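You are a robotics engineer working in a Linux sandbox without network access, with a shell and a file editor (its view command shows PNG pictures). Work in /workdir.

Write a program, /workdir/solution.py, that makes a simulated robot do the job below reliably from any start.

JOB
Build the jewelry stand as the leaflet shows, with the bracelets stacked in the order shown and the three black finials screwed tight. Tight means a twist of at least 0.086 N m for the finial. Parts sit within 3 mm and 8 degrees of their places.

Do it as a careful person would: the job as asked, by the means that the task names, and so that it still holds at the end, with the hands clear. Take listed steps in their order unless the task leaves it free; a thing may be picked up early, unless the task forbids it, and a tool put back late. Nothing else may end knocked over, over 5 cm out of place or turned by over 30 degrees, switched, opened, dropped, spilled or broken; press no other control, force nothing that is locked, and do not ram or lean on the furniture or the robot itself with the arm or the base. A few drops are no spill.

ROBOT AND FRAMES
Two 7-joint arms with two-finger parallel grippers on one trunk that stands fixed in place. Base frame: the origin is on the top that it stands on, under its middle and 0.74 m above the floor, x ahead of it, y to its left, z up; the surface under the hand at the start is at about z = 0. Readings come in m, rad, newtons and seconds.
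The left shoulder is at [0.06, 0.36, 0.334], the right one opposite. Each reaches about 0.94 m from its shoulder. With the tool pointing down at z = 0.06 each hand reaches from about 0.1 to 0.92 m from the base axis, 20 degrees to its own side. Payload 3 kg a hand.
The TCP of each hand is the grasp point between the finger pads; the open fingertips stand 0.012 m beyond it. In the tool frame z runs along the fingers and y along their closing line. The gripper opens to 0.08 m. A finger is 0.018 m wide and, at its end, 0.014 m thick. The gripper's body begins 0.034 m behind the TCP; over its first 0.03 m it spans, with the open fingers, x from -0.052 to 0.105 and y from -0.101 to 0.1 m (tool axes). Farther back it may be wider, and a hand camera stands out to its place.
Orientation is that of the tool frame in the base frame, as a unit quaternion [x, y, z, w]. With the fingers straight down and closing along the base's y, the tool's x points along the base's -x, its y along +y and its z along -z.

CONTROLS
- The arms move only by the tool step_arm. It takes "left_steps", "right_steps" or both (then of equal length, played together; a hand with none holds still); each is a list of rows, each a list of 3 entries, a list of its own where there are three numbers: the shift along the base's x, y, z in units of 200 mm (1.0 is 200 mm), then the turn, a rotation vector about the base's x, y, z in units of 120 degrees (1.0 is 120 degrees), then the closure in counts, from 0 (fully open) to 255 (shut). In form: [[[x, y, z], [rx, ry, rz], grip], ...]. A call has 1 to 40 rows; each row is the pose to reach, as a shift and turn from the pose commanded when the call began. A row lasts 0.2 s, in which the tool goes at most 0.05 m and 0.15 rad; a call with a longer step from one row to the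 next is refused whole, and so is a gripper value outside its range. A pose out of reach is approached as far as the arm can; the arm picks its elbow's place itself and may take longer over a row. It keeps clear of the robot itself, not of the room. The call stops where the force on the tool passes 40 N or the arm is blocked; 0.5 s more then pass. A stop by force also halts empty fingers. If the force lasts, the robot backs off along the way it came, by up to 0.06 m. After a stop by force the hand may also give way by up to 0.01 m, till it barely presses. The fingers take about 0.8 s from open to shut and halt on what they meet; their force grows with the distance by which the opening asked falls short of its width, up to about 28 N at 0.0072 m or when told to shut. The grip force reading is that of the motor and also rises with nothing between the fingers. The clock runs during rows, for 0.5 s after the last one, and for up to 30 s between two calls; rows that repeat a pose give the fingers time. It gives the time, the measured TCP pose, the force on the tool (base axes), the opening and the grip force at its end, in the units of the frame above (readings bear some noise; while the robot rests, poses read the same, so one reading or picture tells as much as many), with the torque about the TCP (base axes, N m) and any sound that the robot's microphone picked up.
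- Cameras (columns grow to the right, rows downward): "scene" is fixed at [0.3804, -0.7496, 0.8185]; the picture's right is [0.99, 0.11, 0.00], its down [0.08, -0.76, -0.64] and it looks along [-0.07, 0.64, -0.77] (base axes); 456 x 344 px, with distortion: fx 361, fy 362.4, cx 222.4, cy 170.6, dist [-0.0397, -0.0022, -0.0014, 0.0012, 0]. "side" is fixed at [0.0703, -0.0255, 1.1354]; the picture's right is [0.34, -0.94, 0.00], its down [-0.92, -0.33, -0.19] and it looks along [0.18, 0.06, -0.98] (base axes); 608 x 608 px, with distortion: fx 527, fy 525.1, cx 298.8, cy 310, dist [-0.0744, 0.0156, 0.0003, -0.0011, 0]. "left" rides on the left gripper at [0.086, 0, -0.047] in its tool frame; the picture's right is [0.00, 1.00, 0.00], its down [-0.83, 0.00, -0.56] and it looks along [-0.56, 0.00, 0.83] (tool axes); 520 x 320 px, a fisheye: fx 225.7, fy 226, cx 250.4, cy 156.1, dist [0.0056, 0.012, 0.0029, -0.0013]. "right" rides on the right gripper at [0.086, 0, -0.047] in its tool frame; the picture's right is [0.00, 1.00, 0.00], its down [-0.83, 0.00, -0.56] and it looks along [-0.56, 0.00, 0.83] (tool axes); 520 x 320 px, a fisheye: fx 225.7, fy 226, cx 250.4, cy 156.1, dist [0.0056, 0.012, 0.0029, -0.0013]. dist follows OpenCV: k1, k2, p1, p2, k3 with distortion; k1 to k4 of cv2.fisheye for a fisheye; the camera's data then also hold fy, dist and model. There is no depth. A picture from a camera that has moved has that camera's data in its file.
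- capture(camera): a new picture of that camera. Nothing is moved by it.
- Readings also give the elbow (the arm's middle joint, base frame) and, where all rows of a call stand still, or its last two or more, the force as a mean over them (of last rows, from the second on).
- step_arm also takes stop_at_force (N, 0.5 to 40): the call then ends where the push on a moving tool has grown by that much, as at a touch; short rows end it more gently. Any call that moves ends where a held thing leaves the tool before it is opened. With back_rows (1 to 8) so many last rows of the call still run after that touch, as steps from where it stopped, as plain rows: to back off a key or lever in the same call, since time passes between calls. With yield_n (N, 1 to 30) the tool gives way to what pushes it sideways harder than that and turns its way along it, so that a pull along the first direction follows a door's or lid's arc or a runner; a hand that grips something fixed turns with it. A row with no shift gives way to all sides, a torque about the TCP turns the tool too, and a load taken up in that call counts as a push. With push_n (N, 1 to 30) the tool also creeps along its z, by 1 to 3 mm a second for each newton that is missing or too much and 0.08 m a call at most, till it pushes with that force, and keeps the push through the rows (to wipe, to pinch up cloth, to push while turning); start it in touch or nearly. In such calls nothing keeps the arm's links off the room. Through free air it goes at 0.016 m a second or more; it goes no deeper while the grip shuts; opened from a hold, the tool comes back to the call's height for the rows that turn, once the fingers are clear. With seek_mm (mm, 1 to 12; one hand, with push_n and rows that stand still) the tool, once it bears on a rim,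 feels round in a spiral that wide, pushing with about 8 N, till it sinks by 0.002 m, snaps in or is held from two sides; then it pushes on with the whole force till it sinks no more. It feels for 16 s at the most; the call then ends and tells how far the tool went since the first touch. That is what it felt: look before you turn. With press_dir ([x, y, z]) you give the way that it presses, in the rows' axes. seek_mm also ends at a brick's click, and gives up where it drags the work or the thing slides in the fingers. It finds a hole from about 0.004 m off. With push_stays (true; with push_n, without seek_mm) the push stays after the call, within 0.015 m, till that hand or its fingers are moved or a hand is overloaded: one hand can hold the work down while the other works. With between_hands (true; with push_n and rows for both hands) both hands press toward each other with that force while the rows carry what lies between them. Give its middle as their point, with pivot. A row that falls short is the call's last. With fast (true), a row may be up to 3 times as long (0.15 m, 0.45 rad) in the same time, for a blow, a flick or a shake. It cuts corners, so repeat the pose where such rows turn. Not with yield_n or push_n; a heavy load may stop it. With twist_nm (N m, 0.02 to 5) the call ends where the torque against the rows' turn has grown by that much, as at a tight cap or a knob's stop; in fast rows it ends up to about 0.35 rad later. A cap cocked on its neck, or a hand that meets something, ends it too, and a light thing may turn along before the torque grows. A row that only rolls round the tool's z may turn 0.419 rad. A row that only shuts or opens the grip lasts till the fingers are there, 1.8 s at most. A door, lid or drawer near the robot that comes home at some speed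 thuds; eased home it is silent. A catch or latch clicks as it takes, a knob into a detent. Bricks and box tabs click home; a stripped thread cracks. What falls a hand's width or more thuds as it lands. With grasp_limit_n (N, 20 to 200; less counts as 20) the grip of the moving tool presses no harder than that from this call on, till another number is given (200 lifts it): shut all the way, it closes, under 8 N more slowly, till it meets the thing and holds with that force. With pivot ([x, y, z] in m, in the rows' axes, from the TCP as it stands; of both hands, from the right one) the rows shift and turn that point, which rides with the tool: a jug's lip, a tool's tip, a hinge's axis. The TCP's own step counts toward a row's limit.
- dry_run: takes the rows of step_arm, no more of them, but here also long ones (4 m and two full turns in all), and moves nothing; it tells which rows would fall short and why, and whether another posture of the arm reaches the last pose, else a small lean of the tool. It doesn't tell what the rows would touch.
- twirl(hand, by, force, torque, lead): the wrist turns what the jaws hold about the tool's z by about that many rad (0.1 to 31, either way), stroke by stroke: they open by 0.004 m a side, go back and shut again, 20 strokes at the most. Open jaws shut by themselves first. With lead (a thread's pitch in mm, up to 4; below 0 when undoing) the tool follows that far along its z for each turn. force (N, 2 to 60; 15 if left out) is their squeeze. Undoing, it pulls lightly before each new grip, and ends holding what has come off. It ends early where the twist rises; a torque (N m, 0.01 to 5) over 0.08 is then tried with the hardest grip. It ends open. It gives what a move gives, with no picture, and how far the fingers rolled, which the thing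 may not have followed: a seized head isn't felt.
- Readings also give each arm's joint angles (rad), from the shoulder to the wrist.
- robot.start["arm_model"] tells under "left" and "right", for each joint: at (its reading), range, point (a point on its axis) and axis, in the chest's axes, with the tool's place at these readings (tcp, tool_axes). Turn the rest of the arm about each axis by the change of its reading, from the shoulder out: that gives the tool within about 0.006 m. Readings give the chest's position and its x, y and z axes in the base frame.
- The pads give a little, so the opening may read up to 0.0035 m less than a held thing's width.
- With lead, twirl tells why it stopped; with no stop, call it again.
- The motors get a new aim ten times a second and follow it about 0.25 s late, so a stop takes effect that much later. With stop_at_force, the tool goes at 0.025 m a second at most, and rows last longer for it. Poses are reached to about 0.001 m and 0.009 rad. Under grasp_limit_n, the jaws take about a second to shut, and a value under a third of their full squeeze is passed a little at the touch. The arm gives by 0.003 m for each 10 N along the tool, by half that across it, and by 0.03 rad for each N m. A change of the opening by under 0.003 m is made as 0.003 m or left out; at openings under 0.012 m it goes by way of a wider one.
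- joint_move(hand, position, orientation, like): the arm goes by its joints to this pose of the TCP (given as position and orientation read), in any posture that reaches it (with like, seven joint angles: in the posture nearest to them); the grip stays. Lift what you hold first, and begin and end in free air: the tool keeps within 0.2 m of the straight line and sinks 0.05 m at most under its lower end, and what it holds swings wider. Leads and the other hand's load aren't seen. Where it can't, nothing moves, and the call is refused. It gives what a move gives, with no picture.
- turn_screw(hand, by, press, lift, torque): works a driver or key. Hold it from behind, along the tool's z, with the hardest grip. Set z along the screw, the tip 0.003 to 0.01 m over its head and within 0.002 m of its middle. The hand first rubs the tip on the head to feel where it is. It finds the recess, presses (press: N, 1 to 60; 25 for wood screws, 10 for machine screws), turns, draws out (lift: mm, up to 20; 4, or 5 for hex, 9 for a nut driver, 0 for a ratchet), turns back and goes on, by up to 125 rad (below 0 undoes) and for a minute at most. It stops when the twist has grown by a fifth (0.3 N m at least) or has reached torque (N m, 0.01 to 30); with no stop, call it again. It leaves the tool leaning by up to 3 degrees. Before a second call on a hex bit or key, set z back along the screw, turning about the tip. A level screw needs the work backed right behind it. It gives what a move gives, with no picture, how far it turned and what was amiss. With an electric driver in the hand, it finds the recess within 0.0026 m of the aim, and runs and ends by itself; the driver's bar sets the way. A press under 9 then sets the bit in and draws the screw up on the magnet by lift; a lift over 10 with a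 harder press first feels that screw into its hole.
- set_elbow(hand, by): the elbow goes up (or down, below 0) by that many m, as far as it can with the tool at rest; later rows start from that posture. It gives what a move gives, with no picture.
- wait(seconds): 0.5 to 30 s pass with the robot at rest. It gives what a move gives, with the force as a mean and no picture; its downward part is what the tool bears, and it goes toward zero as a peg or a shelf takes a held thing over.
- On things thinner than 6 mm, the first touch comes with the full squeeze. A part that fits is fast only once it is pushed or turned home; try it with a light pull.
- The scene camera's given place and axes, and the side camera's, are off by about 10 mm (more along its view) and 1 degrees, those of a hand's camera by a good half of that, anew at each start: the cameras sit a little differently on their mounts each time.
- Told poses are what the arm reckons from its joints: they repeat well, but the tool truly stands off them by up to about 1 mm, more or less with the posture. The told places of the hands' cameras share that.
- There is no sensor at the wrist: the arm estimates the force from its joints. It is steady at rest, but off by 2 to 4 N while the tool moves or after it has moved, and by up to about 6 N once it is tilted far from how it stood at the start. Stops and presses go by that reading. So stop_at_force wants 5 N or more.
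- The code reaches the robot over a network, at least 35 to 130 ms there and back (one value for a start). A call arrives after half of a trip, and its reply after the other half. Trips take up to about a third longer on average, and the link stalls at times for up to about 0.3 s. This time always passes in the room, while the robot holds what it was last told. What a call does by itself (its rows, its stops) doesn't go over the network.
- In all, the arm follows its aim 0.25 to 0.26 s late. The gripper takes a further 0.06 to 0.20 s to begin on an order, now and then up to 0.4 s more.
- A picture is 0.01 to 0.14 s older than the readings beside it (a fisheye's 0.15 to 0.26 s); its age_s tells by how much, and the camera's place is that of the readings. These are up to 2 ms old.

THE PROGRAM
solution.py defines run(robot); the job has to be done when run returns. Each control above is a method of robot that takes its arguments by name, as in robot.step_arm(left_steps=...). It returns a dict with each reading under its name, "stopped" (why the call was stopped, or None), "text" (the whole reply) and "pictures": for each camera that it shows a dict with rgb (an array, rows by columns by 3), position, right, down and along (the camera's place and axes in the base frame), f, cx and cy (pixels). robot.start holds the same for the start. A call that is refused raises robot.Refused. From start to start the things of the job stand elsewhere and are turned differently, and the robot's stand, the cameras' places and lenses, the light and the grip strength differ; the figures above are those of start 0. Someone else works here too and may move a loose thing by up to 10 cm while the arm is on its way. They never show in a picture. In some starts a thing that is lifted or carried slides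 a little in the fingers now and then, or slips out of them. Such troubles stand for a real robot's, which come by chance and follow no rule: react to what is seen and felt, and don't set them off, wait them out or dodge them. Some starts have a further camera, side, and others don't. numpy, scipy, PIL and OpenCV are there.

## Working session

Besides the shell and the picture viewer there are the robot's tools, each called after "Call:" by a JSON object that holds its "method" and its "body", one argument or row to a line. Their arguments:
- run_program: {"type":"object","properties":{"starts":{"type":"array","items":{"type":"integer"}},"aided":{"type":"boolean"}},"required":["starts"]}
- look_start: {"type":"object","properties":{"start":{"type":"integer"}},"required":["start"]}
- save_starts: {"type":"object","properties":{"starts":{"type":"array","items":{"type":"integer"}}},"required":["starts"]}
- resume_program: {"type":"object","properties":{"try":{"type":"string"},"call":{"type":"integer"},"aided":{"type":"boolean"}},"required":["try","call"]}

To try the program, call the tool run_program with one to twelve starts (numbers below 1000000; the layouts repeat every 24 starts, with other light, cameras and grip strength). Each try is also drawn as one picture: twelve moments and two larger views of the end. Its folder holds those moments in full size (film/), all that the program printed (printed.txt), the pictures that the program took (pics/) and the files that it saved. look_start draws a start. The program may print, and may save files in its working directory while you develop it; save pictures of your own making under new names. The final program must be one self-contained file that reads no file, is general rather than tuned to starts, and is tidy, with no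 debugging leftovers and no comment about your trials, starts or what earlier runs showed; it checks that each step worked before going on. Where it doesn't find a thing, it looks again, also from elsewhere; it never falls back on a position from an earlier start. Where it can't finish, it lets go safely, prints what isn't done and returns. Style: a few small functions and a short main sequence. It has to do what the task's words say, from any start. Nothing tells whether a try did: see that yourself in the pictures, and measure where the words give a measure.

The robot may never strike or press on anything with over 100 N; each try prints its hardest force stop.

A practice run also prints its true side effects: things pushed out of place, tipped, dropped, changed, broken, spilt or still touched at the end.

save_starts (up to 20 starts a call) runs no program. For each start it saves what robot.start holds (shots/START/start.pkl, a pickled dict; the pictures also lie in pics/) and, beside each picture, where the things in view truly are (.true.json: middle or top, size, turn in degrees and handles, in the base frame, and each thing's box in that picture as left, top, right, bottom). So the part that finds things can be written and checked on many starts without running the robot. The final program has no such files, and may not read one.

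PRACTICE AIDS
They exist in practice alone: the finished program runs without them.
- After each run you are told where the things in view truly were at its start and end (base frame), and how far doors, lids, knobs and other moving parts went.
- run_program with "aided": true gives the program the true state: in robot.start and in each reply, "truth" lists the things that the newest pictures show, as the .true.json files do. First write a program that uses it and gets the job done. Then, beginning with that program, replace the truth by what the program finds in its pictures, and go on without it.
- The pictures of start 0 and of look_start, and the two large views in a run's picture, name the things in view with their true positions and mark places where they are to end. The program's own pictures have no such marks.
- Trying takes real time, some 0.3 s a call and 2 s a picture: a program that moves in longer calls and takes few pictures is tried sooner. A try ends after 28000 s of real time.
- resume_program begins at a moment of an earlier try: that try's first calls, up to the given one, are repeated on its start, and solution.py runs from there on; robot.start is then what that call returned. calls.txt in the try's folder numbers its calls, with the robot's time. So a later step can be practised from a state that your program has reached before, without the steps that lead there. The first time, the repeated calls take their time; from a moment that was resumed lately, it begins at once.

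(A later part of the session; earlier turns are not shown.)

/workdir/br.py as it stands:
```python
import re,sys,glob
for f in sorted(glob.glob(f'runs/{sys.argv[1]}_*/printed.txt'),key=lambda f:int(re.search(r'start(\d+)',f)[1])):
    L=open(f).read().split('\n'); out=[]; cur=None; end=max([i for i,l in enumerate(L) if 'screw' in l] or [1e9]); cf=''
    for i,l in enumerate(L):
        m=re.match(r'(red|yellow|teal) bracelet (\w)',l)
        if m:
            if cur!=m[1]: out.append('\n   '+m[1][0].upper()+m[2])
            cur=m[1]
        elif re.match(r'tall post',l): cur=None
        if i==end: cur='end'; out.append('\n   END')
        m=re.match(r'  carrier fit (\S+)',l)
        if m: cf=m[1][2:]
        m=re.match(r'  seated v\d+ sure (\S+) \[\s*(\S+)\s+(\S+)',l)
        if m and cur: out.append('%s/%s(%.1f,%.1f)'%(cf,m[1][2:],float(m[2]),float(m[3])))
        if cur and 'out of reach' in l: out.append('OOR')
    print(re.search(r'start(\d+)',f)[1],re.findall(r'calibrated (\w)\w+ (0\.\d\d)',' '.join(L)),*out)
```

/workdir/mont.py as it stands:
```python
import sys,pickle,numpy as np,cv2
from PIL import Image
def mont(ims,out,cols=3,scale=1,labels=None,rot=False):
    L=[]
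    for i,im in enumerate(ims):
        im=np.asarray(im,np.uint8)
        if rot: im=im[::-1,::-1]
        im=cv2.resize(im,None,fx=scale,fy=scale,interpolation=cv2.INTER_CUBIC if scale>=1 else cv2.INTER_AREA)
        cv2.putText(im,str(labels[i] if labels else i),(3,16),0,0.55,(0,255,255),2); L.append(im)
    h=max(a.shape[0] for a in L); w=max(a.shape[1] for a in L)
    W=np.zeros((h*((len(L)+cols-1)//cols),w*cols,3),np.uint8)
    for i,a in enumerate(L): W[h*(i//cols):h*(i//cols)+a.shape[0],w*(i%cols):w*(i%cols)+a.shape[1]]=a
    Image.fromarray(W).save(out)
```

```bash
cd /workdir && cat src/20_vision.py src/15_kinds.py; ls runs | tail -12; ls -la runs/039*/ | head -40
```

```text
# ------------------------------------------------------------------ pictures

def ramp(value, none, full):
    return np.clip((value - none) / (full - none), 0, 1)


class View:
    """A picture of a hand's camera, with the pose of the tool that took it."""

    def __init__(self, arm, picture, tool, opening):
        self.arm, self.picture, self.tool, self.opening = arm, picture, tool, opening
        self.light = cv2.GaussianBlur((np.float32(picture["rgb"]) / 255) ** 2.2, (0, 0), 0.6)
        self.maps = {}

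    @property
    def eye(self):
        return self.tool @ self.arm.mount

    def pixels(self, points):
        lens, local = self.picture, carried(inv(self.eye), points)
        angle = np.arctan2(norm(local[:, :2]), local[:, 2])
        spread = angle * np.polyval([*lens["dist"][::-1], 1], np.minimum(angle, 1.5) ** 2)
        return unit(local[:, :2]) * spread[:, None] * [lens["f"], lens["fy"]] + [lens["cx"], lens["cy"]]

    def sees(self, points, others=()):
        """Which points lie in the picture with neither the hand nor another body in front."""
        lens, pixels = self.picture, self.pixels(points)
        shown = (((pixels > 3) & (pixels < np.subtract(self.light.shape[1::-1], 4))).all(1)
                 & (norm(pixels - [lens["cx"], lens["cy"]]) < 1.06 * lens["f"]))
        hand = [Body(FINGER, self.tool @ turn(side * Z) @ shift(0, self.opening / 2, 0)) for side in (0, np.pi)]
        for body in [*hand, Body(PALM, self.tool), *others]:
            shown[shown] = ~body.hides(place(self.eye), points[shown])
        return shown

    def likeness(self, colour):
        """How well each pixel agrees with a material's colour, from 0 to 1."""
        if colour not in self.maps:
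            r, g, b = np.log(255 * self.light ** (1 / 2.2) + 8).transpose(2, 0, 1)
            red, yellow = r - g, g - b
            mat = (red < -0.03) & (red > -0.3) & (yellow > 0.15) & (g > 4.3)
            if mat.sum() > 2000:
                red, yellow = red - np.median(red[mat]) - 0.13, yellow - np.median(yellow[mat]) + 0.30
            bright = np.maximum(r, g)
            lit = ramp(bright - np.percentile(bright, 70), -1.0, -0.5)
            gold = ramp(yellow, 0.48, 0.75) * ramp(red, -0.08, 0.02) * ramp(red, 0.95, 0.75)
            self.maps[colour] = np.float32({
                "mat": ramp(red, 0.1, -0.05) * ramp(red, -0.45, -0.3) * ramp(yellow, 0.12, 0.2),
                "marble": ramp(red, -0.08, -0.02) * ramp(red, 0.26, 0.19) * ramp(yellow, 0.32, 0.23) * lit,
                "brass": np.maximum(gold, 0.5 * ramp(g, 5.45, 5.55)),
                "yellow": gold,
                "red": ramp(red, 0.45, 0.8) * ramp(yellow, -0.15, 0) * ramp(red - yellow, 0.1, 0.3),
                "teal": ramp(red, -0.22, -0.5),
                "pink": ramp(red - yellow, 0, 0.15) * ramp(red, 0.15, 0.27) * ramp(red, 0.75, 0.6)
                * ramp(yellow, -0.15, -0.05),
                "purple": ramp(red - yellow, 0, 0.25) * ramp(yellow + 0.25 * lit, 0.25, 0.1),
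                "black": ramp(bright - np.percentile(bright, 70), -0.65, -1.0) * ramp(red, -0.06, 0.02)
                * ramp(red, 0.45, 0.3) * ramp(yellow, 0.55, 0.4) * ramp(yellow, -0.15, -0.05),
            }[colour])
        return self.maps[colour]


def sampled(image, pixels):
    pixels = np.float32(pixels)
    return cv2.remap(image, pixels[..., 0], pixels[..., 1], cv2.INTER_CUBIC)


def coloured(points, colour, views, others=()):
    """How well the points agree with a colour in the views that see them."""
    values = np.concatenate([sampled(view.likeness(colour), view.pixels(points)[None])[0][view.sees(points, others)]
                             for view in views])
    return values.sum() / max(1, len(values))


def agreement(points, colour, views, others):
    """For each of a table of points, how well the views that see it agree on a colour there."""
    total, weight = 0, 0.3
    for view in views:
        shown = view.sees(points.reshape(-1, 3), others).reshape(points.shape[:2])
        pixels = view.pixels(points.reshape(-1, 3)).reshape(*shown.shape, 2)
        total, weight = total + shown * sampled(view.likeness(colour), pixels), weight + shown
    return total / weight


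def edge_matches(body, view, reach, by_colour, others):
    """Points on the body's edges, how far out (px) the picture has each edge, how clearly, and its length."""
    points, along, out = body.shape.edges_seen(carried(inv(body.pose), place(view.eye)), by_colour)
    points, along, out = carried(body.pose, points), along @ body.pose[:3, :3].T, out @ body.pose[:3, :3].T
    shown = view.sees(points, others)
    if not shown.any():
        return np.zeros((0, 3)), np.zeros((0, 3)), np.zeros(0), np.zeros(0), np.zeros(0)
    points, along, out = points[shown], along[shown], out[shown]
    pixels = view.pixels(points)
    rates = np.stack([(view.pixels(points + 1e-5 * axis) - pixels) / 1e-5 for axis in (X, Y, Z)], axis=2)
    tangent = unit(np.einsum("nij,nj->ni", rates, along))
    normal = tangent[:, ::-1] * [1, -1]
    normal *= np.where(np.einsum("ni,nij,nj->n", normal, rates, out) < 0, -1, 1)[:, None]

    offsets = np.arange(-reach - 2, reach + 2.1, 0.5)
    image = view.likeness(body.shape.colour) if by_colour else view.light
    profile = sum(sampled(image, (pixels + k * tangent)[:, None] + offsets[:, None] * normal[:, None])
                  for k in (-1, 0, 1)) / 3
    if by_colour:
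        strength, offsets = (profile[:, :-4] - profile[:, 4:]) / 0.3, offsets[2:-2]
    else:
        level = np.sqrt(profile.mean((1, 2)) + 0.003)[:, None]
        strength, offsets = norm(profile[:, 2:] - profile[:, :-2]) / level / 0.05, offsets[1:-1]
    before, at, after = strength[:, :-2], strength[:, 1:-1], strength[:, 2:]
    peaks = np.sqrt(at.clip(0)) * (at >= before) * (at >= after) * np.exp(-0.7 * (offsets[1:-1] / reach) ** 2)
    best = np.arange(len(points)), peaks.argmax(1)
    between = (before[best] - after[best]) / (before[best] - 2 * at[best] + after[best] - 1e-9)
    return (points, np.einsum("ni,nij->nj", normal, rates), offsets[1:-1][best[1]] + 0.25 * between.clip(-1, 1),
            ramp(at[best], 0.25, 1) * (peaks[best] > 0), norm(along))


def refine(body, views, doubt, by_colour=(), by_edges=(3, 2, 2, 1.5), others=(), mount=False, axes=None):
    """Move the body, and if asked the camera on its mount, till its edges lie on those in the views.

    doubt is how far the pose may be off: mm along and degrees about the given axes. The other
    figures are the search widths (px) of the rounds. Gives the share of edges that were found.
    """
    first, arm, found = body.pose, views[0].arm, 0.0
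    others = [other for other in others if other is not body]
    spread = np.r_[np.multiply(doubt, [MM] * 3 + [DEG] * 3), [0.02 if mount else 1e-7] * 6]
    axes = shift(place(first)) if axes is None else axes
    stiffness = np.kron(np.eye(4), axes[:3, :3]) / spread
    stiffness[3:6] += np.cross(np.eye(3), place(axes) - place(first)) @ stiffness[:3]
    stiffness = stiffness @ stiffness.T
    for colour, reach in [(True, r) for r in by_colour] + [(False, r) for r in by_edges]:
        rows, gaps, clarity, telling = [], [], [], []
        for view in views:
            points, rate, gap, clear, length = edge_matches(body, view, reach, colour, others)
            rows.append(np.c_[rate, np.cross(points - place(body.pose), rate), -rate @ view.tool[:3, :3],
                              -np.cross(points - place(view.eye), rate) @ view.tool[:3, :3]])
            gaps, clarity = np.r_[gaps, gap], np.r_[clarity, clear]
            telling = np.r_[telling, 1 / length.clip(0.008, 0.06)]
        if len(gaps) < 12:
            return 0.0
        rows, step = np.concatenate(rows), np.zeros(12)
        pull = stiffness @ np.r_[step_between(body.pose, first), np.zeros(6)]
        for scale in np.geomspace(1, 0.22, 7) * reach:
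            weights = 0.5 * clarity / (1 + ((gaps - rows @ step) / scale) ** 2) / max(1, reach / 2) ** 2
            step = np.linalg.solve((rows.T * weights) @ rows + stiffness, (rows.T * weights) @ gaps + pull)
        body.pose = nudged(body.pose, step[:6])
        if mount:
            arm.mount = nudged(arm.mount, step[6:])
        found = np.average(clarity * np.exp(-0.5 * ((gaps - rows @ step) / 0.7) ** 2), weights=telling)
    return found


def evidence(body, views, doubt, by_edges, others):
    """Refine a body's pose, and tell by its edges and its colour how surely it is there, from 0 to 1."""
    return refine(body, views, doubt, (), by_edges, others) ** 2 * coloured(body.skin, body.shape.colour, views, others)


CELL = 2 * MM
FLOOR = np.mgrid[-0.06:0.66:CELL, -0.8:0.9:CELL].transpose(1, 2, 0)
FLOOR_POINTS = FLOOR @ [X, Y]


def floor_map(views, colour, height, others):
    """The likeness of a colour at a height over the table, as the views that see each spot agree on it."""
    points = FLOOR_POINTS + np.multiply.outer(height, Z)
    total, weight = 0, 0.02
    for view in views:
        coarse = points[::2, ::2].reshape(-1, 3)
        trust = view.sees(coarse, others) * unit(place(view.eye) - coarse)[:, 2] ** 2
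        trust = cv2.resize(trust.reshape(points[::2, ::2].shape[:2]), FLOOR.shape[1::-1])
        pixels = view.pixels(points.reshape(-1, 3)).reshape(FLOOR.shape)
        total, weight = total + trust * sampled(view.likeness(colour), pixels), weight + trust
    return np.float32(total / weight)


def footprint_matches(floor, shape, rest, yaws, count):
    """The best places for a shape that rests so, at any of the yaws: (score, pose), best first."""
    half, scores = int(shape.radius / CELL) + 9, []
    for yaw in yaws:
        mask = np.zeros((2 * half + 1,) * 2, np.uint8)
        for solid in shape.solids:
            cells = carried(turn(yaw * Z) @ rest, solid.skin - shape.middle)[:, 1::-1] / CELL + half
            cv2.fillConvexPoly(mask, cv2.convexHull(np.int32(cells.round())), 1)
        apart = cv2.distanceTransform(1 - mask, cv2.DIST_L2, 3)
        border = (apart > 2) & (apart < 7)
        scores.append(cv2.filter2D(floor, -1, np.float32(mask / mask.sum() - border / border.sum()),
                                   borderType=cv2.BORDER_CONSTANT))
    best, which, matches = np.max(scores, axis=0), np.argmax(scores, axis=0), []
    height = -carried(rest, shape.skin - shape.middle)[:, 2].min()
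    for _ in range(count):
        cell = np.unravel_index(best.argmax(), best.shape)
        pose = shift(*FLOOR[cell], height) @ turn(yaws[which[cell]] * Z) @ rest @ shift(-shape.middle)
        matches.append((best[cell], pose))
        taken = np.zeros(best.shape, np.uint8)
        cells = (carried(pose, shape.skin)[:, :2] - FLOOR[0, 0]) / CELL
        cv2.fillConvexPoly(taken, cv2.convexHull(np.int32(cells[:, ::-1].round())), 1)
        best[cv2.dilate(taken, np.ones((9, 9))) > 0] = -1
    return matches


@dataclass(eq=False)
class Kind:
    """A sort of part. Heights are in mm over its foot."""
    name: str
    shape: Shape
    count: int
    width: float  # between the pads
    grip: float  # height at which it is held
    entry: float  # height over its seat at which it first meets it
    snug: float  # height over its seat from which on it must be in line with it
    turns: int = ROUND  # the ways round in which it fits its seat
    small: bool = False  # its pose in the fingers does not show well, so it has to be taken standing flat
    thread: float = 0  # how far it is screwed down
    play: float = 0  # how far off the middle of its seat it can lie
    topple: float = 0  # by how many degrees it can fall over, if it is taller than wide
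    proof: float = 0.11  # the evidence by which it counts as seen in its place

    @property
    def steady(self):
        """The lean from which it comes back on its foot."""
        return min(0.6, 0.65 * self.width * MM / self.shape.middle[2])


KINDS = {kind.name: kind for kind in [
    Kind("column", COLUMN, 1, 54, 46, 17, 17, topple=90, proof=0.2),
    Kind("cone", CONE, 2, 28, 25.5, 10, 10, topple=103, proof=0.23),
    Kind("cup", CUP, 1, 54, 21.5, 6, 6, proof=0.2),
    *(Kind(f"{colour} bracelet", BRACELETS[colour], 1, 76.8, 21, 72, 16, play=3.5) for colour in BRACELET_ORDER),
    *(Kind(f"{size} post", POSTS[size], 1, 12, length - 30, 22, 22, 4, topple=90)
      for size, length in POST_LENGTHS.items()),
    Kind("bar", BAR, 3, 18, 13.5, 19, 10, 2, small=True),
    Kind("finial", FINIAL, 3, 23.8, 19.5, 9, 9, small=True, thread=4.8)]}


class Part(Body):
    def __init__(self, kind, pose):
        super().__init__(kind.shape, pose)
        self.kind, self.moves, self.fallen, self.seat = kind, 0, False, None

    @property
    def rolled(self):
        """Whether this is a bar that lies on its side or back."""
        return self.shape is BAR and lean(self.pose) > 1.1

    @property
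    def toppled(self):
        return self.kind.topple and lean(self.pose) > self.kind.steady


039_start89
039_start90
039_start91
039_start92
039_start93
039_start94
039_start95
041_start92
042_start14
042_start20
043_start14
043_start44
runs/039_start84/:
total 1664
drwxr-xr-x   2 agent agent    4096 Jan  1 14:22 .
drwxr-xr-x 192 agent agent    4096 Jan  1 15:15 ..
-rw-r--r--   1 agent agent   23226 Jan  1  1970 calls.txt
-rw-r--r--   1 agent agent 1542322 Jan  1  1970 film.png
-rw-r--r--   1 agent agent   16327 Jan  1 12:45 printed.txt
-rw-r--r--   1 agent agent  106629 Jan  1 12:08 solution.py

runs/039_start85/:
total 1660
drwxr-xr-x   2 agent agent    4096 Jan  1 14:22 .
drwxr-xr-x 192 agent agent    4096 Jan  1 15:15 ..
-rw-r--r--   1 agent agent   21037 Jan  1  1970 calls.txt
-rw-r--r--   1 agent agent 1536095 Jan  1  1970 film.png
-rw-r--r--   1 agent agent   14872 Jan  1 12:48 printed.txt
-rw-r--r--   1 agent agent  106629 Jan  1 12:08 solution.py

runs/039_start86/:
total 1644
drwxr-xr-x   2 agent agent    4096 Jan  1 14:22 .
drwxr-xr-x 192 agent agent    4096 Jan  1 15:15 ..
-rw-r--r--   1 agent agent   21781 Jan  1  1970 calls.txt
-rw-r--r--   1 agent agent 1521557 Jan  1  1970 film.png
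-rw-r--r--   1 agent agent   14682 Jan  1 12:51 printed.txt
-rw-r--r--   1 agent agent  106629 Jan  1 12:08 solution.py

runs/039_start87/:
total 1672
drwxr-xr-x   2 agent agent    4096 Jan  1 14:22 .
drwxr-xr-x 192 agent agent    4096 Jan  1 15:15 ..
-rw-r--r--   1 agent agent   23138 Jan  1  1970 calls.txt
-rw-r--r--   1 agent agent 1548800 Jan  1  1970 film.png
-rw-r--r--   1 agent agent   16144 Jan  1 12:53 printed.txt
-rw-r--r--   1 agent agent  106629 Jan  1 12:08 solution.py

runs/039_start88/:
total 1652
drwxr-xr-x   2 agent agent    4096 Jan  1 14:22 .
drwxr-xr-x 192 agent agent    4096 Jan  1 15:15 ..
```

```bash
cd /workdir && python3 br.py 039; ls -la runs/*/views.pkl | awk '{print $5,$9}' | tail -40; cat e12.py; cat off.py
```

```text
84 [('l', '0.82'), ('r', '0.76')] 
   Rl 75/33(-0.4,-1.2) 70/29(0.2,-1.5) 
   Yl 74/40(-0.1,-0.2) 68/21(0.4,-1.1) 
   Tr 72/35(0.5,0.5) 65/17(1.4,1.2) 68/18(0.5,0.6) 
   END 63/20(-0.1,-1.6) 57/18(0.6,-0.6) 60/21(-0.5,0.9)
85 [('l', '0.83'), ('r', '0.81')] 
   Rl 73/32(-0.3,-0.7) 79/34(0.3,-0.6) 
   Yr 89/48(1.3,-0.8) 77/34(1.3,-0.4) 
   Tr 87/33(0.5,0.5) 75/27(0.3,0.8) 
   END 76/35(0.2,-0.4) 79/08(1.4,0.1) 77/29(1.8,-0.5) OOR 78/24(1.3,0.2) 80/21(0.4,0.9)
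86 [('l', '0.79'), ('r', '0.78')] 
   Rl 82/40(0.6,-0.0) 74/30(-0.4,0.1) 
   Yr 78/43(0.4,-0.6) 73/42(-0.2,0.1) 
   Tr 82/35(0.3,0.2) 75/27(0.1,0.6) 
   END 72/24(-0.2,-0.1) 71/28(0.4,0.3) 75/24(0.4,0.7)
87 [('l', '0.78'), ('r', '0.79')] 
   Rr 83/39(-0.3,-0.4) 70/30(0.3,-0.1) 
   Yl 64/40(0.2,-0.6) 72/39(0.6,-1.2) 
   Tr 86/32(1.2,-0.0) 69/20(1.1,0.4) 
   END 68/32(0.2,0.0) 65/26(-0.1,-0.6) 68/37(1.1,0.1)
88 [('l', '0.78'), ('r', '0.82')] 
   Rr 83/36(0.5,0.0) 75/35(0.2,0.5) 
   Yl 74/29(-0.0,-0.3) 75/44(0.2,-0.5) 
   Tr 84/33(0.5,0.0) 74/30(0.3,0.2) 
   END 72/21(0.2,0.7) 72/27(0.6,-0.6) 69/30(0.4,0.3)
89 [('l', '0.79'), ('r', '0.80')] 
   Rl 73/27(-0.3,0.3) 77/31(-0.1,0.0) 
   Yl 76/35(-0.3,-0.6) 75/43(-0.5,-0.9) 
   Tr 86/33(0.2,0.0) 77/28(0.2,0.4) 
   END 73/19(-0.3,-0.2) 70/26(-0.2,-0.9) 77/22(0.3,0.6)
90 [('l', '0.82'), ('r', '0.80')] 
   Rr 86/39(0.3,-0.1) 79/29(0.4,0.3) 
   Yl 76/36(-1.0,0.3) 75/38(-1.1,0.1) 
   Tr 85/34(0.4,0.3) 85/23(1.1,0.9) 
   END 72/29(0.5,0.4) 78/16(-1.1,-0.1) 83/18(1.1,0.8)
91 [('l', '0.81'), ('r', '0.80')] 
   Rl 64/33(0.9,-1.6) 68/27(1.2,-1.4) OOR 65/26(1.2,-1.6) 69/31(0.3,-0.3) 
   Yr 86/49(-0.0,0.0) 70/27(0.5,0.3) 
   Tr 86/40(0.2,1.0) 69/19(0.8,1.2) 
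   END 66/17(0.8,-0.4) 64/15(-1.4,-0.2) 70/28(-0.2,1.6)
92 [('l', '0.83'), ('r', '0.80')] 
   Rl 86/36(-0.7,0.2) 78/30(-0.7,0.5) 
   Yl 74/36(0.0,0.1) 76/36(-0.1,-0.3) 
   Tr 87/39(-0.2,-0.2) 85/23(-0.1,0.3) 
   END 74/26(-0.2,0.8) 77/23(0.6,-0.1) 79/20(0.1,0.3)
93 [('l', '0.77'), ('r', '0.77')] 
   Rl 84/31(-0.2,1.3) 68/24(-0.6,0.9) 
   Yl 74/30(-0.5,0.3) 75/23(-0.1,-0.2) 
   Tr 84/34(0.3,0.6) 76/18(0.6,0.8) 
   END 64/19(-0.1,0.6) 62/05(0.0,-0.3) 62/06(0.1,-0.5) 64/09(-0.2,-0.4) 67/12(0.4,-0.1) 69/22(0.2,0.7)
94 [('l', '0.81'), ('r', '0.78')] 
   Rr 82/35(-0.0,-1.0) 71/31(0.3,-0.4) 
   Yl 72/37(-0.4,-0.4) 73/33(-0.2,-0.4) 
   Tr 84/35(0.2,-0.1) 70/19(0.4,-0.1) 
   END 66/23(0.0,-0.4) 65/20(0.3,0.2) 63/31(-0.3,0.6)
95 [('l', '0.78'), ('r', '0.82')] 
   Rr 87/42(-0.1,-0.2) 50/14(0.6,0.8) 
   Yl 51/44(1.4,0.1) 51/20(1.1,-0.4) 
   Tr 90/43(0.6,0.6) 50/12(1.8,1.3) 51/12(1.5,0.9) 
   END 56/08(1.5,1.8) 58/06(0.9,1.8) 57/06(0.2,0.8) 56/06(0.1,1.0) 56/10(-2.3,-1.5) 55/12(-2.4,-1.5) 56/22(-0.2,-0.4) 62/18(3.7,3.0) 76/30(2.8,0.8) OOR 58/21(3.5,1.1) OOR 60/15(3.4,1.3) OOR 60/16(3.8,1.1) OOR
39438305 runs/024_start37/views.pkl
39549381 runs/024_start38/views.pkl
37363512 runs/024_start44/views.pkl
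37722183 runs/024_start45/views.pkl
33362773 runs/024_start46/views.pkl
24898255 runs/025_start47/views.pkl
24775529 runs/026_start26/views.pkl
39840501 runs/026_start27/views.pkl
40363039 runs/026_start29/views.pkl
38801619 runs/026_start31/views.pkl
37266712 runs/026_start33/views.pkl
40032509 runs/026_start34/views.pkl
39916179 runs/027_start60/views.pkl
40506042 runs/027_start61/views.pkl
40873176 runs/027_start67/views.pkl
35438917 runs/027_start68/views.pkl
39589675 runs/027_start69/views.pkl
38963732 runs/027_start70/views.pkl
36508354 runs/027_start71/views.pkl
1131537 runs/028_start66/views.pkl
39426226 runs/029_start17/views.pkl
39034744 runs/029_start9/views.pkl
19106764 runs/030_start17/views.pkl
23412159 runs/030_start18/views.pkl
20021964 runs/030_start6/views.pkl
21553034 runs/030_start9/views.pkl
38713392 runs/032_start55/views.pkl
13699809 runs/035_start78/views.pkl
33023228 runs/037_start17/views.pkl
36836443 runs/037_start19/views.pkl
35155241 runs/037_start22/views.pkl
34796947 runs/037_start23/views.pkl
34882202 runs/038_start19/views.pkl
35088537 runs/038_start22/views.pkl
28144353 runs/038_start23/views.pkl
3020081 runs/041_start92/views.pkl
17929281 runs/042_start14/views.pkl
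11570945 runs/042_start20/views.pkl
7858284 runs/043_start14/views.pkl
16307650 runs/043_start44/views.pkl
# make upside-down bars and view them at several spots
def true_bar(near):
    T=TRUTH[0] or []; T=T if isinstance(T,list) else T['things']
    t=min([t for t in T if 'bar' in t['name']],key=lambda t:norm(t['centre']-near)); print('TRUE',t['centre'],t['yaw'],t['tilt']); return t
def sample(bench,arm,bar):
    views=look_closely(bench,arm,bar); t=true_bar(bar.middle); print('SAMPLE',views[0].index,t['tilt']); settle(bench,Part(bar.kind,bar.pose),views)
    c=[Body(BAR,shift(t['centre'])@turn(t['yaw']*DEG*Z)@turn(s*t['tilt']*DEG*X)@shift(-BAR.middle)) for s in(1,-1)]
    bar.pose=max(c,key=lambda body:refine(body,views,[2,2,2,8,8,4],(),(4,3,2),bench.besides(bar))).pose
    return t
def pick(bench,arm,bar):
    room=Room(bench,arm,bar); bar.moves=0
    plan=cheapest(grasps(room,bar,False),lambda g:(lambda c,q:(c,(g,q,False)))(*approach(room,g.tool,g.hover,g.opening)))[1]
    take(bench,arm,bar,*plan)
def put(bench,arm,poses):
    room=Room(bench,arm); k=arm.load.kind
    pl=plan_put(room,k,arm.hold,poses,.04)[1] or plan_put(room,k,arm.hold,[shift(4*MM*Z)@p for p in poses],.04)[1]
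    room.travel(pl[1]); arm.slide(pl[0]@inv(arm.hold),2*MM,stop_at_force=7); let_go(arm)
def tumble(bench,arm,M):
    room=Room(bench,arm); best=[]
    for k in range(600):
        roll=CHANCE.choice((-1,1))*CHANCE.uniform(65,90)*DEG; T=downward(CHANCE.uniform(0,6.3),0)@turn(roll*X)
        T=shift(carried(M,np.array([-.05+CHANCE.normal(0,.02),.24+CHANCE.normal(0,.015),.125])))@T
        if room.hand_gap(T,.05)>.008: best.append((-lean(T@arm.hold),k,T))
    for _,_,T in sorted(best)[:150]:
        q=room.posture_for(T)[1]
        if q is not None and room.gap(q)>.006:
            room.travel(q); bar=arm.load; print('DROP lean %.0f'%(lean(bar.pose)/DEG)); arm.load=None; arm.grip(.045); arm.slide(shift(-.05*arm.tool[:3,2]+.03*Z)@arm.tool); arm.hover=arm.tool
            bar.pose=bench.upright(bar); return
    raise Trouble('no drop pose')
@wrap
def run(robot):
    bench=Bench(robot); get_bearings(bench); arm=bench.arms[0]; k=KINDS['bar']; TAG[0]='bar'; M=bench.mat.pose; make_way(bench,arm); n=0
    bar=min([p for p in bench.loose if p.kind is k],key=lambda p:norm(p.middle-carried(M,np.array([-.05,.24,0]))))
    spots=[(-.05,.24,.014,90),(-.08,.235,.014,70),(-.03,.245,.014,115),(-.06,.24,.014,100),(-.04,.24,.014,80)]
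    for i in range(14):
      try:
        look_at(bench,arm,bar.middle,.25,0,0); t=true_bar(bar.middle); bar.pose=shift(t['centre'])@turn(t['yaw']*DEG*Z)@shift(-BAR.middle)
        t=sample(bench,arm,bar); pick(bench,arm,bar); print('HELD',len(LOG)-1,t['tilt'])
        if t['tilt']<140: tumble(bench,arm,M); continue
        x,y,z,yaw=spots[n]; n+=1; put(bench,arm,[M@shift(x,y,z+.011)@turn((yaw+h)*DEG*Z)@turn(np.pi*X) for h in(0,180)])
        if n==len(spots): break
      except Trouble as e: print('TROUBLE',e); let_go(arm); bench.whim+=.5
import glob,pickle,time,sys
exec(''.join(open(f).read() for f in sorted(glob.glob('/workdir/src/[0-8]*.py'))))
from mont import mont
np.set_printoptions(precision=1,suppress=True,linewidth=170)
class A:
    def __init__(s,n): s.name=n; s.mount=np.array([[0,-.827,-.5622,.0858],[1,0,0,0],[0,-.5622,.827,-.0472],[0,0,0,1]])
def oldviews(run,arms):
    V=[]
    for p in pickle.load(open(f'/workdir/runs/{run}/shots.pkl','rb')):
        h=p['cam']
        if h not in arms: continue
        T=shift(p['read'][h+'_position']); T[:3,:3]=Rotation.from_quat(p['read'][h+'_orientation']).as_matrix()
        V.append(View(arms[h],p,T,p['read'][h+'_gripper_width']))
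    return V
def overlay(v,bodies,k=2,crop=None,size=380):
    im=cv2.resize(np.uint8(v.picture['rgb']),None,fx=k,fy=k,interpolation=cv2.INTER_CUBIC)
    for b in bodies:
        P=carried(b.pose,b.shape.edges_seen(carried(inv(b.pose),place(v.eye)),False)[0]); P=P[v.sees(P)]
        for u in ((v.pixels(P)+.5)*k-.5).round().astype(int): im[u[1]:u[1]+1+k//5,u[0]:u[0]+1+k//5]=(0,0,255) if k<3 else (0,255,255)
    if crop is not None:
        uv=v.pixels(crop.skin).clip([0,0],[520,320]); c=(uv.min(0)+uv.max(0))*k/2; r=int((np.ptp(uv,axis=0).max()/2+10)*k)
        im=cv2.resize(cv2.getRectSubPix(im,(2*r,2*r),tuple(map(float,c))),(size,size),interpolation=cv2.INTER_AREA)
    return im
def load(run):
    LOG=pickle.load(open(glob.glob(f'/workdir/runs/{run}/views.pkl')[0],'rb')); arms={h:A(h) for h in('left','right')}; V=[]
    for e in LOG: arms[e['arm']].mount=e['mount']
    for i,e in enumerate(LOG):
        p=dict(e['picture']); p['rgb']=cv2.imdecode(p['rgb'],1); v=View(arms[e['arm']],p,e['tool'],e['opening']); v.tag=e['tag']; v.truth=e['truth']; v.e=e; v.index=i; V.append(v)
    return V
def benchof(v):
    b=Bench.__new__(Bench); b.loose=[]; b.fitted=[]; b.leaflets=[]; b.letdowns=[]
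    for n,pose,f in v.e['bodies']:
        if n=='mat': b.mat=Body(MAT,pose)
        elif n=='leaflet': b.leaflets.append(Body(LEAFLET,pose))
        elif n=='base': b.base=Body(BASE,pose)
        else: (b.fitted if f else b.loose).append(Part(KINDS[n],pose))
    return b
```

```bash
cd /workdir && cat src/70_handling.py src/80_fit.py
```

```text
# ------------------------------------------------------------------ taking and putting down

DETOUR = 6.0  # the cost of putting a part down once more on its way
DEEPER = 3 * MM  # how much lower the hand grips a finial to screw it down
STROKES = 1.5, 1.0, 0.6  # the turns by which it may do so
SHOVE = 8 * MM  # the steps in which a push is thought through
EASING = 38 * MM  # how far back the leaflet may be slid
TIPPING = 0.05  # the opening with which a bar is tipped over
PITCHES = np.array([0, 12, -12, 22, -22, -29, 33, 44]) * DEG
SKEWS = np.array([0, 20, -20, 40, -40, 55, -55]) * DEG


@dataclass
class Grasp:
    cost: float
    tool: np.ndarray
    hover: np.ndarray
    hold: np.ndarray
    opening: float
    exact: bool


@dataclass
class Shove:
    """A push with a fingertip: where it starts, its way, and the pose in which it leaves the part."""
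    tool: np.ndarray
    opening: float
    push: np.ndarray
    pose: np.ndarray


def handles(part):
    """(cost, spot, yaw, skew) for the places to pinch a part; the pinch turns it by the skew."""
    kind, pose = part.kind, part.pose
    along = pose[:3, 0 if kind.turns == 2 or lean(pose) < 12 * DEG else 2]
    yaw = np.arctan2(along[1], along[0])
    height = kind.grip * MM if lean(pose) < 12 * DEG or kind.turns == 4 else kind.shape.middle[2]
    if kind.turns == 2:
        for off, skew, k in product((0, 0.026, -0.026, 0.05, -0.05), SKEWS, range(2)):
            spot = carried(pose, np.array([off, 0, 0.005])) + (kind.grip * MM - 0.005) * Z * (lean(pose) < 1)
            yield 40 * abs(off) + 4 * abs(skew), spot, yaw + k * np.pi + skew, skew
    elif part.toppled:
        for share, skew, k in product((1, 0.7, 0.45, 0.2), SKEWS, range(2)):
            yield 6 * (1 - share) + 16 * abs(skew), carried(pose, share * height * Z), yaw + k * np.pi + skew, skew
    else:
        for angle in np.arange(kind.turns) * 2 * np.pi / kind.turns:
            across = abs(np.sin(lean(pose)) * np.sin(angle))
            if across < 0.45 or kind.small:
                yield 6 * across, carried(pose, height * Z), yaw + angle, 0


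def pinched(tool, skin):
    """Where on their way the two pads meet a part."""
    x, y, _ = carried(inv(tool), skin).T
    y = y[abs(x) <= max(0.012, abs(x).min())]
    return np.array([y.min(), y.max()])


def grasp_at(bench, part, handle, pitch, variation):
    """The way to take a part by a handle, if the fingers get a hold there."""
    (cost, spot, yaw, skew), kind = handle, part.kind
    aside, up, turned, tipped, slant, roll = variation * [0.006 * (1 + (kind.turns == 2)), 0.012, 0.17, 0.1, 0.6, 0.35]
    skew, pitch = skew + turned * (kind.turns != ROUND), pitch + tipped
    roll = (roll - roll.clip(-0.1, 0.1)) * kind.small
    tool = shift(spot + abs(up) * (kind.turns != 2) * Z) @ downward(yaw + turned, pitch)
    tool = tool @ shift(aside * X) @ turn(roll * X)
    sides = pinched(tool, part.skin)
    tool, opening = tool @ shift(sides.mean() * Y), min(WIDE, np.ptp(sides) + 0.01)
    squeezed = shift(place(tool)) @ turn(skew * Z + roll * tool[:3, 0]) @ shift(-place(tool)) @ part.pose
    if kind.turns == 4:  # the pads turn a post till they lie on its faces
        askew = np.arctan2(*tool[:3, 1] @ squeezed[:3, 1::-1])
        squeezed = squeezed @ turn(((askew + np.pi / 4) % (np.pi / 2) - np.pi / 4) * Z)
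    squeezed = shift(-pinched(tool, carried(squeezed, kind.shape.skin)).mean() * tool[:3, 1]) @ squeezed
    across = np.linspace(-1, 1, 19) * (opening / 2 + 0.016)
    tips = carried(tool, np.array(list(product((-0.01, 0, 0.01), across, [0.012]))))
    raised = max(0, (bench.ground(tips) - tips[:, 2]).max() + 1.6 * MM)
    tool = shift(raised * Z) @ tool
    held, palm = carried(inv(tool) @ squeezed, kind.shape.skin), hand_boxes(WIDE)[:len(HAND_BOXES), :, None]
    bite = 0.012 - held[abs(held[:, 0]) < 0.008, 2].min(initial=1)
    if kind.turns == ROUND and lean(part.pose) > 1:  # the fingertips must get down to a round part's axis
        bite = min(bite, 0.015 - carried(inv(tool), spot)[2])
    if bite < 4 * MM or ((held > palm[:, 0]) & (held < palm[:, 1])).all(-1).any():
        return None
    back = unit((-tool[:3, 2] if abs(pitch) > 20 * DEG else Z) + slant * tool[:3, 0])
    back = Z if kind.turns == 4 and not part.toppled else back
    flat = kind.turns == 4 or lean(part.pose) < (0.5 if kind.small else 12) * DEG
    exact = flat and not (roll or abs(skew) > 0.2 or kind.turns == 2 and (cost or aside))
    cost += 4 * abs(pitch) + 150 * raised + 3 * ramp(bite, 8 * MM, 5 * MM) + norm(variation) + DETOUR * (not exact)
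    cost += bench.whim * CHANCE.random()
    return Grasp(cost, tool, shift(0.055 * back) @ tool, inv(tool) @ squeezed, opening, exact)


def lifting_gap(room, part, grasp):
    """The room that a part has to spare while it is pinched and lifted."""
    wedged = min(3 * MM, room.body_gap(part) - 1.5 * MM)
    return min(room.body_gap(Body(part.shape, (grasp.tool + share * (grasp.hover - grasp.tool)) @ grasp.hold))
               - (wedged if share < 1 else 5 * MM) for share in np.linspace(0, 1, 5))


def grasps(room, part, cramped):
    """The regular grasps on a part or, where it is cramped, variations bred to leave the hand more room."""
    def rated(way, variation):
        grasp = grasp_at(room.bench, part, *way, variation)
        if not (grasp and cramped):
            return -1, way, variation, grasp
        gap = min(room.hand_gap(grasp.tool + share * (grasp.hover - grasp.tool), grasp.opening, True) - share * 3.5 * MM
                  for share in (0, 0.5, 1))
        gap = min(gap, 2 * MM + 3 * lifting_gap(room, part, grasp))
        return gap - (gap > -0.015 and room.posture_for(grasp.hover, grasp.tool)[1] is None), way, variation, grasp

    pitches = np.r_[PITCHES, [1, -0.8, -1] if part.toppled and part.middle[2] > 0.04 else []]
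    pool = [rated(way, np.zeros(6)) for way in product(handles(part), pitches)]
    for count in (40, 20, 10, 10, 10) * cramped:
        pool = sorted(pool, key=lambda entry: -entry[0])[:count]
        pool += [rated(way, CHANCE.normal(variation, 0.1 + count / 80).clip(-1, 1))
                 for _, way, variation, _ in pool * (160 // count)]
    return [(grasp.cost, grasp) for *_, grasp in pool if grasp]


def approach(room, tool, hover, opening):
    """(cost, posture) for hovering so that the hand can go straight in to a pose."""
    gap = room.hand_gap(tool, opening, True)
    for share in (0.2, 0.55):
        gap = min(gap, room.hand_gap(tool + share * (hover - tool), opening, True)) if gap > 1.5 * MM else 0
    if gap < 1.5 * MM or room.hand_gap(hover, opening) < 5 * MM:
        return RULED_OUT
    strain, posture = room.posture_for(hover, tool)
    return strain + 1.5 * ramp(gap, 12 * MM, 0), posture


def widest_stroke(room, posture, tool):
    """How far the hand can turn to and fro about a finial that it has put on."""
    linkage, tool = room.arm.linkage, shift(-DEEPER * Z) @ tool
    posture = linkage.followed(posture, tool, 2)[-1]
    for stroke in STROKES:
        passed = np.concatenate([linkage.followed(posture, nudged(tool, spin(side * (stroke / 2 + 0.1))), 4)
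                                 for side in (1, -1)])
        if (linkage.slack(passed).min() > 0.03 and room.link_gaps(passed).min() > 5 * MM
                and all(room.hand_gap(swept, 0.033) > 2 * MM for swept in linkage.frames(passed)[2])):
            return stroke
    return 0


def plan_put(room, kind, hold, poses, rise, screwing=False):
    """(cost, (pose, posture)) for bringing a held part down to the best of these poses."""
    def price(pose):
        tool = pose @ inv(hold)
        cost, posture = approach(room, tool, shift(rise * Z) @ tool, min(WIDE, (kind.width + 10) * MM))
        if screwing and posture is not None:
            stroke = widest_stroke(room, posture, tool)
            cost += 3 * (1.5 - stroke) if stroke else np.inf
        return cost, (pose, posture)

    def averted(tool):
        return 1 + unit(place(tool) - room.arm.linkage.shoulder)[:2] @ tool[:2, 0]

    options = [(0.5 * averted(pose @ inv(hold)) + room.bench.whim * CHANCE.random(), pose) for pose in poses]
    return cheapest(options, price)


def ways_round(kind, pose):
    return [pose @ turn(2 * np.pi * k / kind.turns * Z) for k in range(kind.turns)]


def plan_seat(room, kind, hold, seat, leeway=0.0):
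    """Like plan_put. A part that seems gripped a little too deep is allowed for by the sense of touch."""
    hold = hold @ shift(-(np.clip(kind.grip * MM - inv(hold)[2, 3], 0, 4 * MM) + leeway) * Z)
    poses = ways_round(kind, seat.pose @ turn(-heading(inv(hold)) * (kind.turns == ROUND) * Z))
    if kind.thread:
        poses = [pose for pose in poses if abs((pose @ inv(hold))[:3, 1] @ seat.pose[:3, 0]) < 0.55]
    return plan_put(room, kind, hold, poses, (kind.entry - seat.short + 25) * MM, kind.thread > 0)


def resting(kind, hold):
    """The turn in which to put a held part down: as nearly upright as the hand can, or lying if it would topple."""
    def allowed(pitch):
        hand, part = (carried(downward(0, pitch), points)[:, 2].min()
                      for points in (hand_corners(WIDE), carried(hold, kind.shape.skin)))
        return PITCHES.min() <= pitch <= PITCHES.max() or hand > part + 3 * MM

    poses = [downward(0, pitch) @ hold for pitch in filter(allowed, np.arange(-38, 56) * DEG)]
    best = min(poses, key=lambda pose: abs(pose[2, 0]) if kind.turns == 2 else lean(pose))
    if kind.topple and lean(best) > 0.8 * kind.steady:
        return min(poses, key=lambda pose: abs(lean(pose) - kind.topple * DEG))
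    return best


def plan_take(room, part, seat, cramped):
    """(cost, (grasp, posture over it, whether the part can go straight to its seat)) for the best grasp."""
    fitting = {}

    def price(grasp):
        cost, posture = approach(room, grasp.tool, grasp.hover, grasp.opening)
        if posture is None or lifting_gap(room, part, grasp) < 0:
            return RULED_OUT
        pitch = tuple(grasp.hold[[0, 2], 2].round(1))
        if grasp.exact and pitch not in fitting:
            fitting[pitch] = plan_seat(room, part.kind, grasp.hold, seat)[0]
        if grasp.exact and fitting[pitch] < DETOUR:
            return cost + fitting[pitch], (grasp, posture, True)
        topple = 10 * lean(resting(part.kind, grasp.hold)) * (part.kind.turns != 2)
        return cost + DETOUR * (grasp.exact + part.moves) + topple, (grasp, posture, False)

    return cheapest(grasps(room, part, cramped), price)


def plan_tip(room, bar):
    """(shove, posture over its start) for tipping a rolled bar by a quarter turn. Off the mat it would only slide."""
    way = unit(np.cross(bar.pose[:3, 0], Z))
    way *= -1 if way @ bar.pose[:3, 2] > 0 else 1
    fallen, hub = Body(BAR, shift(0.016 * way) @ bar.pose), carried(bar.pose, BAR.solids[0].skin)
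    ground = room.bench.ground(np.r_[bar.skin, fallen.skin])
    if abs(ground - MAT_TOP * MM).max() > MM or room.body_gap(fallen) < 5 * MM:
        return None
    start = np.r_[hub.mean(0)[:2], ground[0] + 0.016] + (TIPPING / 2 - 3 * MM + ((hub - hub.mean(0)) @ way).min()) * way
    push, pose = 0.018 * way + 0.015 * Z, shift(0.018 * way) @ room.bench.upright(bar)

    def price(tool):
        cost, posture = approach(room, tool, shift(0.055 * Z) @ tool, TIPPING)
        clear = room.hand_gap(shift(push) @ tool, TIPPING) > 3 * MM
        return (cost, (Shove(tool, TIPPING, push, pose), posture)) if clear else RULED_OUT

    return cheapest([(4 * abs(pitch), shift(start) @ downward(heading(bar.pose) + yaw, pitch))
                     for yaw, pitch in product((0, np.pi), PITCHES[:3])], price)[1]


def pushed(shape, pose, spot, push, swing=1):
    """The pose in which a thing is left by a short push on a spot."""
    lever = (spot - carried(pose, shape.middle)) * [1, 1, 0]
    swung = swing * np.cross(lever, push) / (lever @ lever + shape.radius ** 2 / 3)
    return shift(spot + push) @ turn(swung) @ shift(-spot) @ pose


def shoved(room, part, spot, way):
    """The poses through which a part goes while a spot on it is pushed along, till it meets something head on."""
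    def touches(pose):
        skin = carried(pose, part.shape.skin[::3])
        height, gap = skin[:, 2] - bench.ground(skin), room.tree.query(skin, distance_upper_bound=FAR)[0]
        behind = bench.leaflets[0].hides(bench.mat.middle + Z, skin)
        return np.mean((height < -3 * MM) | (gap < np.minimum(height, 2 * MM)) | behind)

    bench, pose = room.bench, part.pose
    most = 1.2 * touches(pose) + 0.015
    while pose is not None and norm(turn_between(part.pose, pose)) < 1:
        yield pose
        tries = (pushed(part.shape, pose, spot, SHOVE * (way + np.cross(way, aside * Z)), swing)
                 for swing, aside in ((1, 0), (0, 0), (0, 0.08), (0, -0.08)))
        pose, spot = next((tried for tried in tries if touches(tried) < most), None), spot + SHOVE * way


def chance_shove(room, part):
    """A push on a part that is drawn by chance, often along the mat, and goes as far as there is room."""
    spot, opening = CHANCE.choice(part.skin), CHANCE.choice((0.014, WIDE))
    way = CHANCE.choice([unit((part.middle - spot) * [1, 1, 0]), CHANCE.choice((-1, 1)) * room.bench.mat.pose[:3, 1]])
    way = turn(CHANCE.normal() ** 3 / 4 * Z)[:3, :3] @ way
    lane = part.skin[abs(np.cross(part.skin - spot, way)[:, 2]) < 4 * MM]
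    spot = lane[(lane @ way).argmin()]
    tool = downward(CHANCE.uniform(0, 2 * np.pi), CHANCE.uniform(PITCHES.min(), PITCHES.max()))
    tip = carried(tool, np.array(list(product((-0.009, 0.009), (opening / 2, opening / 2 + 0.014), (0.012, 0)))))
    start = spot - tip.mean(0) - (((tip - tip.mean(0)) @ way).max() + SHOVE) * way
    start[2] = max(room.bench.ground(start + tip).max(), lane[:, 2].max() - 0.018) + 2 * MM - tip[:, 2].min()
    tool, shove = shift(start) @ tool, None
    if (start + tip)[:, 2].min() < lane[:, 2].max() - 3 * MM and room.hand_gap(tool, opening, True) > 2 * MM:
        for push, pose in zip(np.outer(range(1, 25), SHOVE * way), shoved(room, part, spot, way)):
            if room.hand_gap(shift(push) @ tool, opening, True) < 2 * MM:
                break
            shove = Shove(tool, opening, push, pose) if norm(push) > 3.5 * SHOVE else None
    return shove


def price_shove(room, shove):
    """(cost, (shove, posture)) for hovering so that the hand can go straight in to the start of a push."""
    tool = shove.tool
    for back in (Z, -tool[:3, 2], *(unit(Z + side * tool[:3, 0]) for side in (0.4, -0.4, 0.8, -0.8))):
        posture = approach(room, tool, shift(0.055 * back) @ tool, shove.opening)[1]
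        if posture is not None and room.posture_for(tool, shift(shove.push) @ tool)[1] is not None:
            return 0, (shove, posture)
    return RULED_OUT


def plan_shove(room, part):
    """Like price_shove, for the push that leaves most room to grip a part."""
    def cramp(pose):
        moved = Part(part.kind, pose)
        ways = product([handle for handle in handles(moved) if not handle[3]], PITCHES[[0, 3, 4]])
        tried = [grasp_at(room.bench, moved, *way, np.zeros(6)) for way in ways]
        gaps = [around.hand_gap(grasp.tool, grasp.opening, True) if grasp else -FAR for grasp in tried]
        return 3 - (min(max(gaps), 0.01) + np.mean(gaps)) / FAR + 0.05 * room.bench.whim * CHANCE.random()

    around, leaflet = Room(room.bench, room.arm, part, parked=True), room.bench.leaflets[0]
    shoves = list(islice(filter(None, (chance_shove(around, part) for _ in range(12000))), 100))
    print("  shoves", len(shoves), "cramp now %.2f" % cramp(part.pose))  # DEV
    options = [(cramp(shove.pose) - 3 * min(0.35, norm(carried(shove.pose, part.shape.middle) - leaflet.middle)), shove)
               for shove in shoves]
    return cheapest(options, lambda shove: price_shove(room, shove), 0)


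def plan_easing(room, part):
    """Like price_shove, for sliding the leaflet back a little from a part that lies in front of it."""
    def price(shove):
        clear = around.hand_gap(shift(push) @ shove.tool, shove.opening) > 3 * MM
        return price_shove(room, shove) if clear else RULED_OUT

    bench, leaflet, options = room.bench, room.bench.leaflets[0], []
    around, (ahead, along, _) = Room(bench, room.arm, leaflet, parked=True), carried(inv(leaflet.pose), part.middle)
    push = (EASING - norm(leaflet.middle - bench.leaflet_spot)) * leaflet.pose[:3, 0]
    if push[0] < 0.015 or not -0.12 < ahead < 0.08 or abs(along) > 0.26:
        return RULED_OUT
    for y, up, pitch in product(np.arange(-0.15, 0.16, 0.015), (0.1, 0.2, 0.35, 0.5), (-0.4, -0.6)):
        spot = carried(leaflet.pose, np.array([0.145 * up - 4 * MM, y, 0.005 + 0.26 * up]))
        tool = shift(spot) @ downward(heading(leaflet.pose), pitch) @ shift(0.009, 0, -0.012)
        shove = Shove(tool, 0.014, push, pushed(LEAFLET, leaflet.pose, spot, push - 4 * MM * unit(push)))
        options.append((10 * abs(y - 0.2 * along) + up, shove))
    return cheapest(options, price)


def stretch(arm, point):
    reach = norm((point - arm.linkage.shoulder)[:2])
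    return 3 * reach + 25 * max(0, reach - 0.62)


def choose(bench, parts, seat, cramped=False):
    """The arm and the part that suit a seat best, and whether they get the part seated, or else on its foot."""
    def price(pair):
        arm, part = pair
        cost, plan = plan_take(Room(bench, arm, part, parked=True), part, seat, cramped)
        rights = plan and part.toppled and not Part(part.kind, resting(part.kind, plan[0].hold)).toppled
        return cost, plan and (arm, part, plan[2] or rights)

    return cheapest([(2 * stretch(arm, part.middle) + stretch(arm, place(seat.pose)), (arm, part))
                     for arm, part in product(bench.arms, parts)], price)[1]


def free_spots(room, kind, hold):
    """(cost, poses) for the level, free spots near the arm where a held part could be put down."""
    bench, rest = room.bench, resting(kind, hold)
    rest[:3, 3] = 0
    rest = rest @ shift(-kind.shape.middle)
    hand = carried(rest @ inv(hold), hand_corners(WIDE))
    rest = shift(-min(carried(rest, kind.shape.skin)[:, 2].min(), hand[:, 2].min() - 1.2 * MM) * Z) @ rest
    for x, y in product(np.arange(-0.1, 0.11, 0.025), np.arange(-0.55, 0.56, 0.025)):
        spot = carried(bench.mat.pose, np.array([x, y, 0]))
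        spot[2] = bench.ground(spot)
        reach, gap = norm((spot - room.arm.linkage.shoulder)[:2]), room.tree.query(spot)[0]
        if 0.3 < reach < 0.78 and gap > kind.width * MM / 2 + 0.018 and spot[2] < 0.01:
            cramp = 3 * ramp(gap - kind.shape.radius, 0.06, -0.03) + 2 * ramp(reach, 0.35, 0.3) + 2 * (spot[2] == 0)
            yield (stretch(room.arm, spot) + cramp + bench.whim * CHANCE.random(),
                   [shift(spot) @ turn(k * np.pi / 6 * Z) @ rest for k in range(12)])


def plan_rest(room, kind, hold, seat):
    """(pose, posture) for putting a held part down where a hand can take it to its seat."""
    def roomy(pose):
        part = Part(kind, pose)
        return (room.bench.level_under(part, 0.008 + 0.014 * (lean(pose) > 0.2)) and room.body_gap(part) > 0.018
                and (not part.rolled or plan_tip(room, part)))

    def price(poses):
        cost, plan = plan_put(room, kind, hold, filter(roomy, poses), 0.04)
        if plan and seat:
            part = Part(kind, plan[0])
            onward = choose(room.bench, [part if part.toppled else Part(kind, room.bench.upright(part))], seat)
            cost += DETOUR * (not (onward and onward[2]))
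        return cost, plan

    plan = cheapest(free_spots(room, kind, hold), price, 1.0)[1]
    if plan is None:
        raise Trouble(f"there is no free spot for the {kind.name}")
    return plan


# ------------------------------------------------------------------ the leaflet

@dataclass
class Seat:
    """Where a kind of part belongs, as a spot (mm) on the body that carries it."""
    kind: Kind
    carrier: Body
    spot: tuple
    short: float = 0  # how far over its place the part is let go

    @property
    def home(self):
        return self.carrier.pose @ shift(np.multiply(self.spot, MM))

    @property
    def pose(self):
        return self.home @ shift((self.short + self.kind.thread) * MM * Z)


def instructions(bench):
    """The leaflet's steps in their order, each as the seats that it fills."""
    def fitted(name):
        return next(part for part in bench.fitted if part.kind.name == name)

    yield [*(Seat(KINDS["cone"], bench.base, (*peg, MARBLE_TOP)) for peg in CONE_PEGS),
           Seat(KINDS["column"], bench.base, (*COLUMN_PEG, MARBLE_TOP)),
           Seat(KINDS["cup"], bench.base, (*RECESS, MARBLE_TOP - 6))]
    for level, colour in enumerate(BRACELET_ORDER):
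        spot = (*COLUMN_PEG, MARBLE_TOP + 16 * level)
        yield [Seat(KINDS[f"{colour} bracelet"], bench.base, spot, short=max(0, 22 - 16 * level))]
    for size, socket in SOCKETS.items():
        yield [Seat(KINDS[f"{size} post"], bench.base, (*socket, MARBLE_TOP))]
    for (name, depth), size in product((("bar", 19), ("finial", 9)), sorted(POST_LENGTHS, key=POST_LENGTHS.get)):
        yield [Seat(KINDS[name], fitted(f"{size} post"), (0, 0, POST_LENGTHS[size] - depth))]
```

```bash
cd /workdir && time python3 t23.py 027_start60 027_start61 027_start67 027_start69 027_start71 029_start17 2>&1 | cut -c1-150; ls runs/027_start60
```

```text
== 027_start60
== 027_start61
== 027_start67
== 027_start69
== 027_start71
== 029_start17
calls.txt
film.png
printed.txt
solution.py
views.pkl
real	0m7.820s
user	0m6.431s
sys	0m1.099s
```

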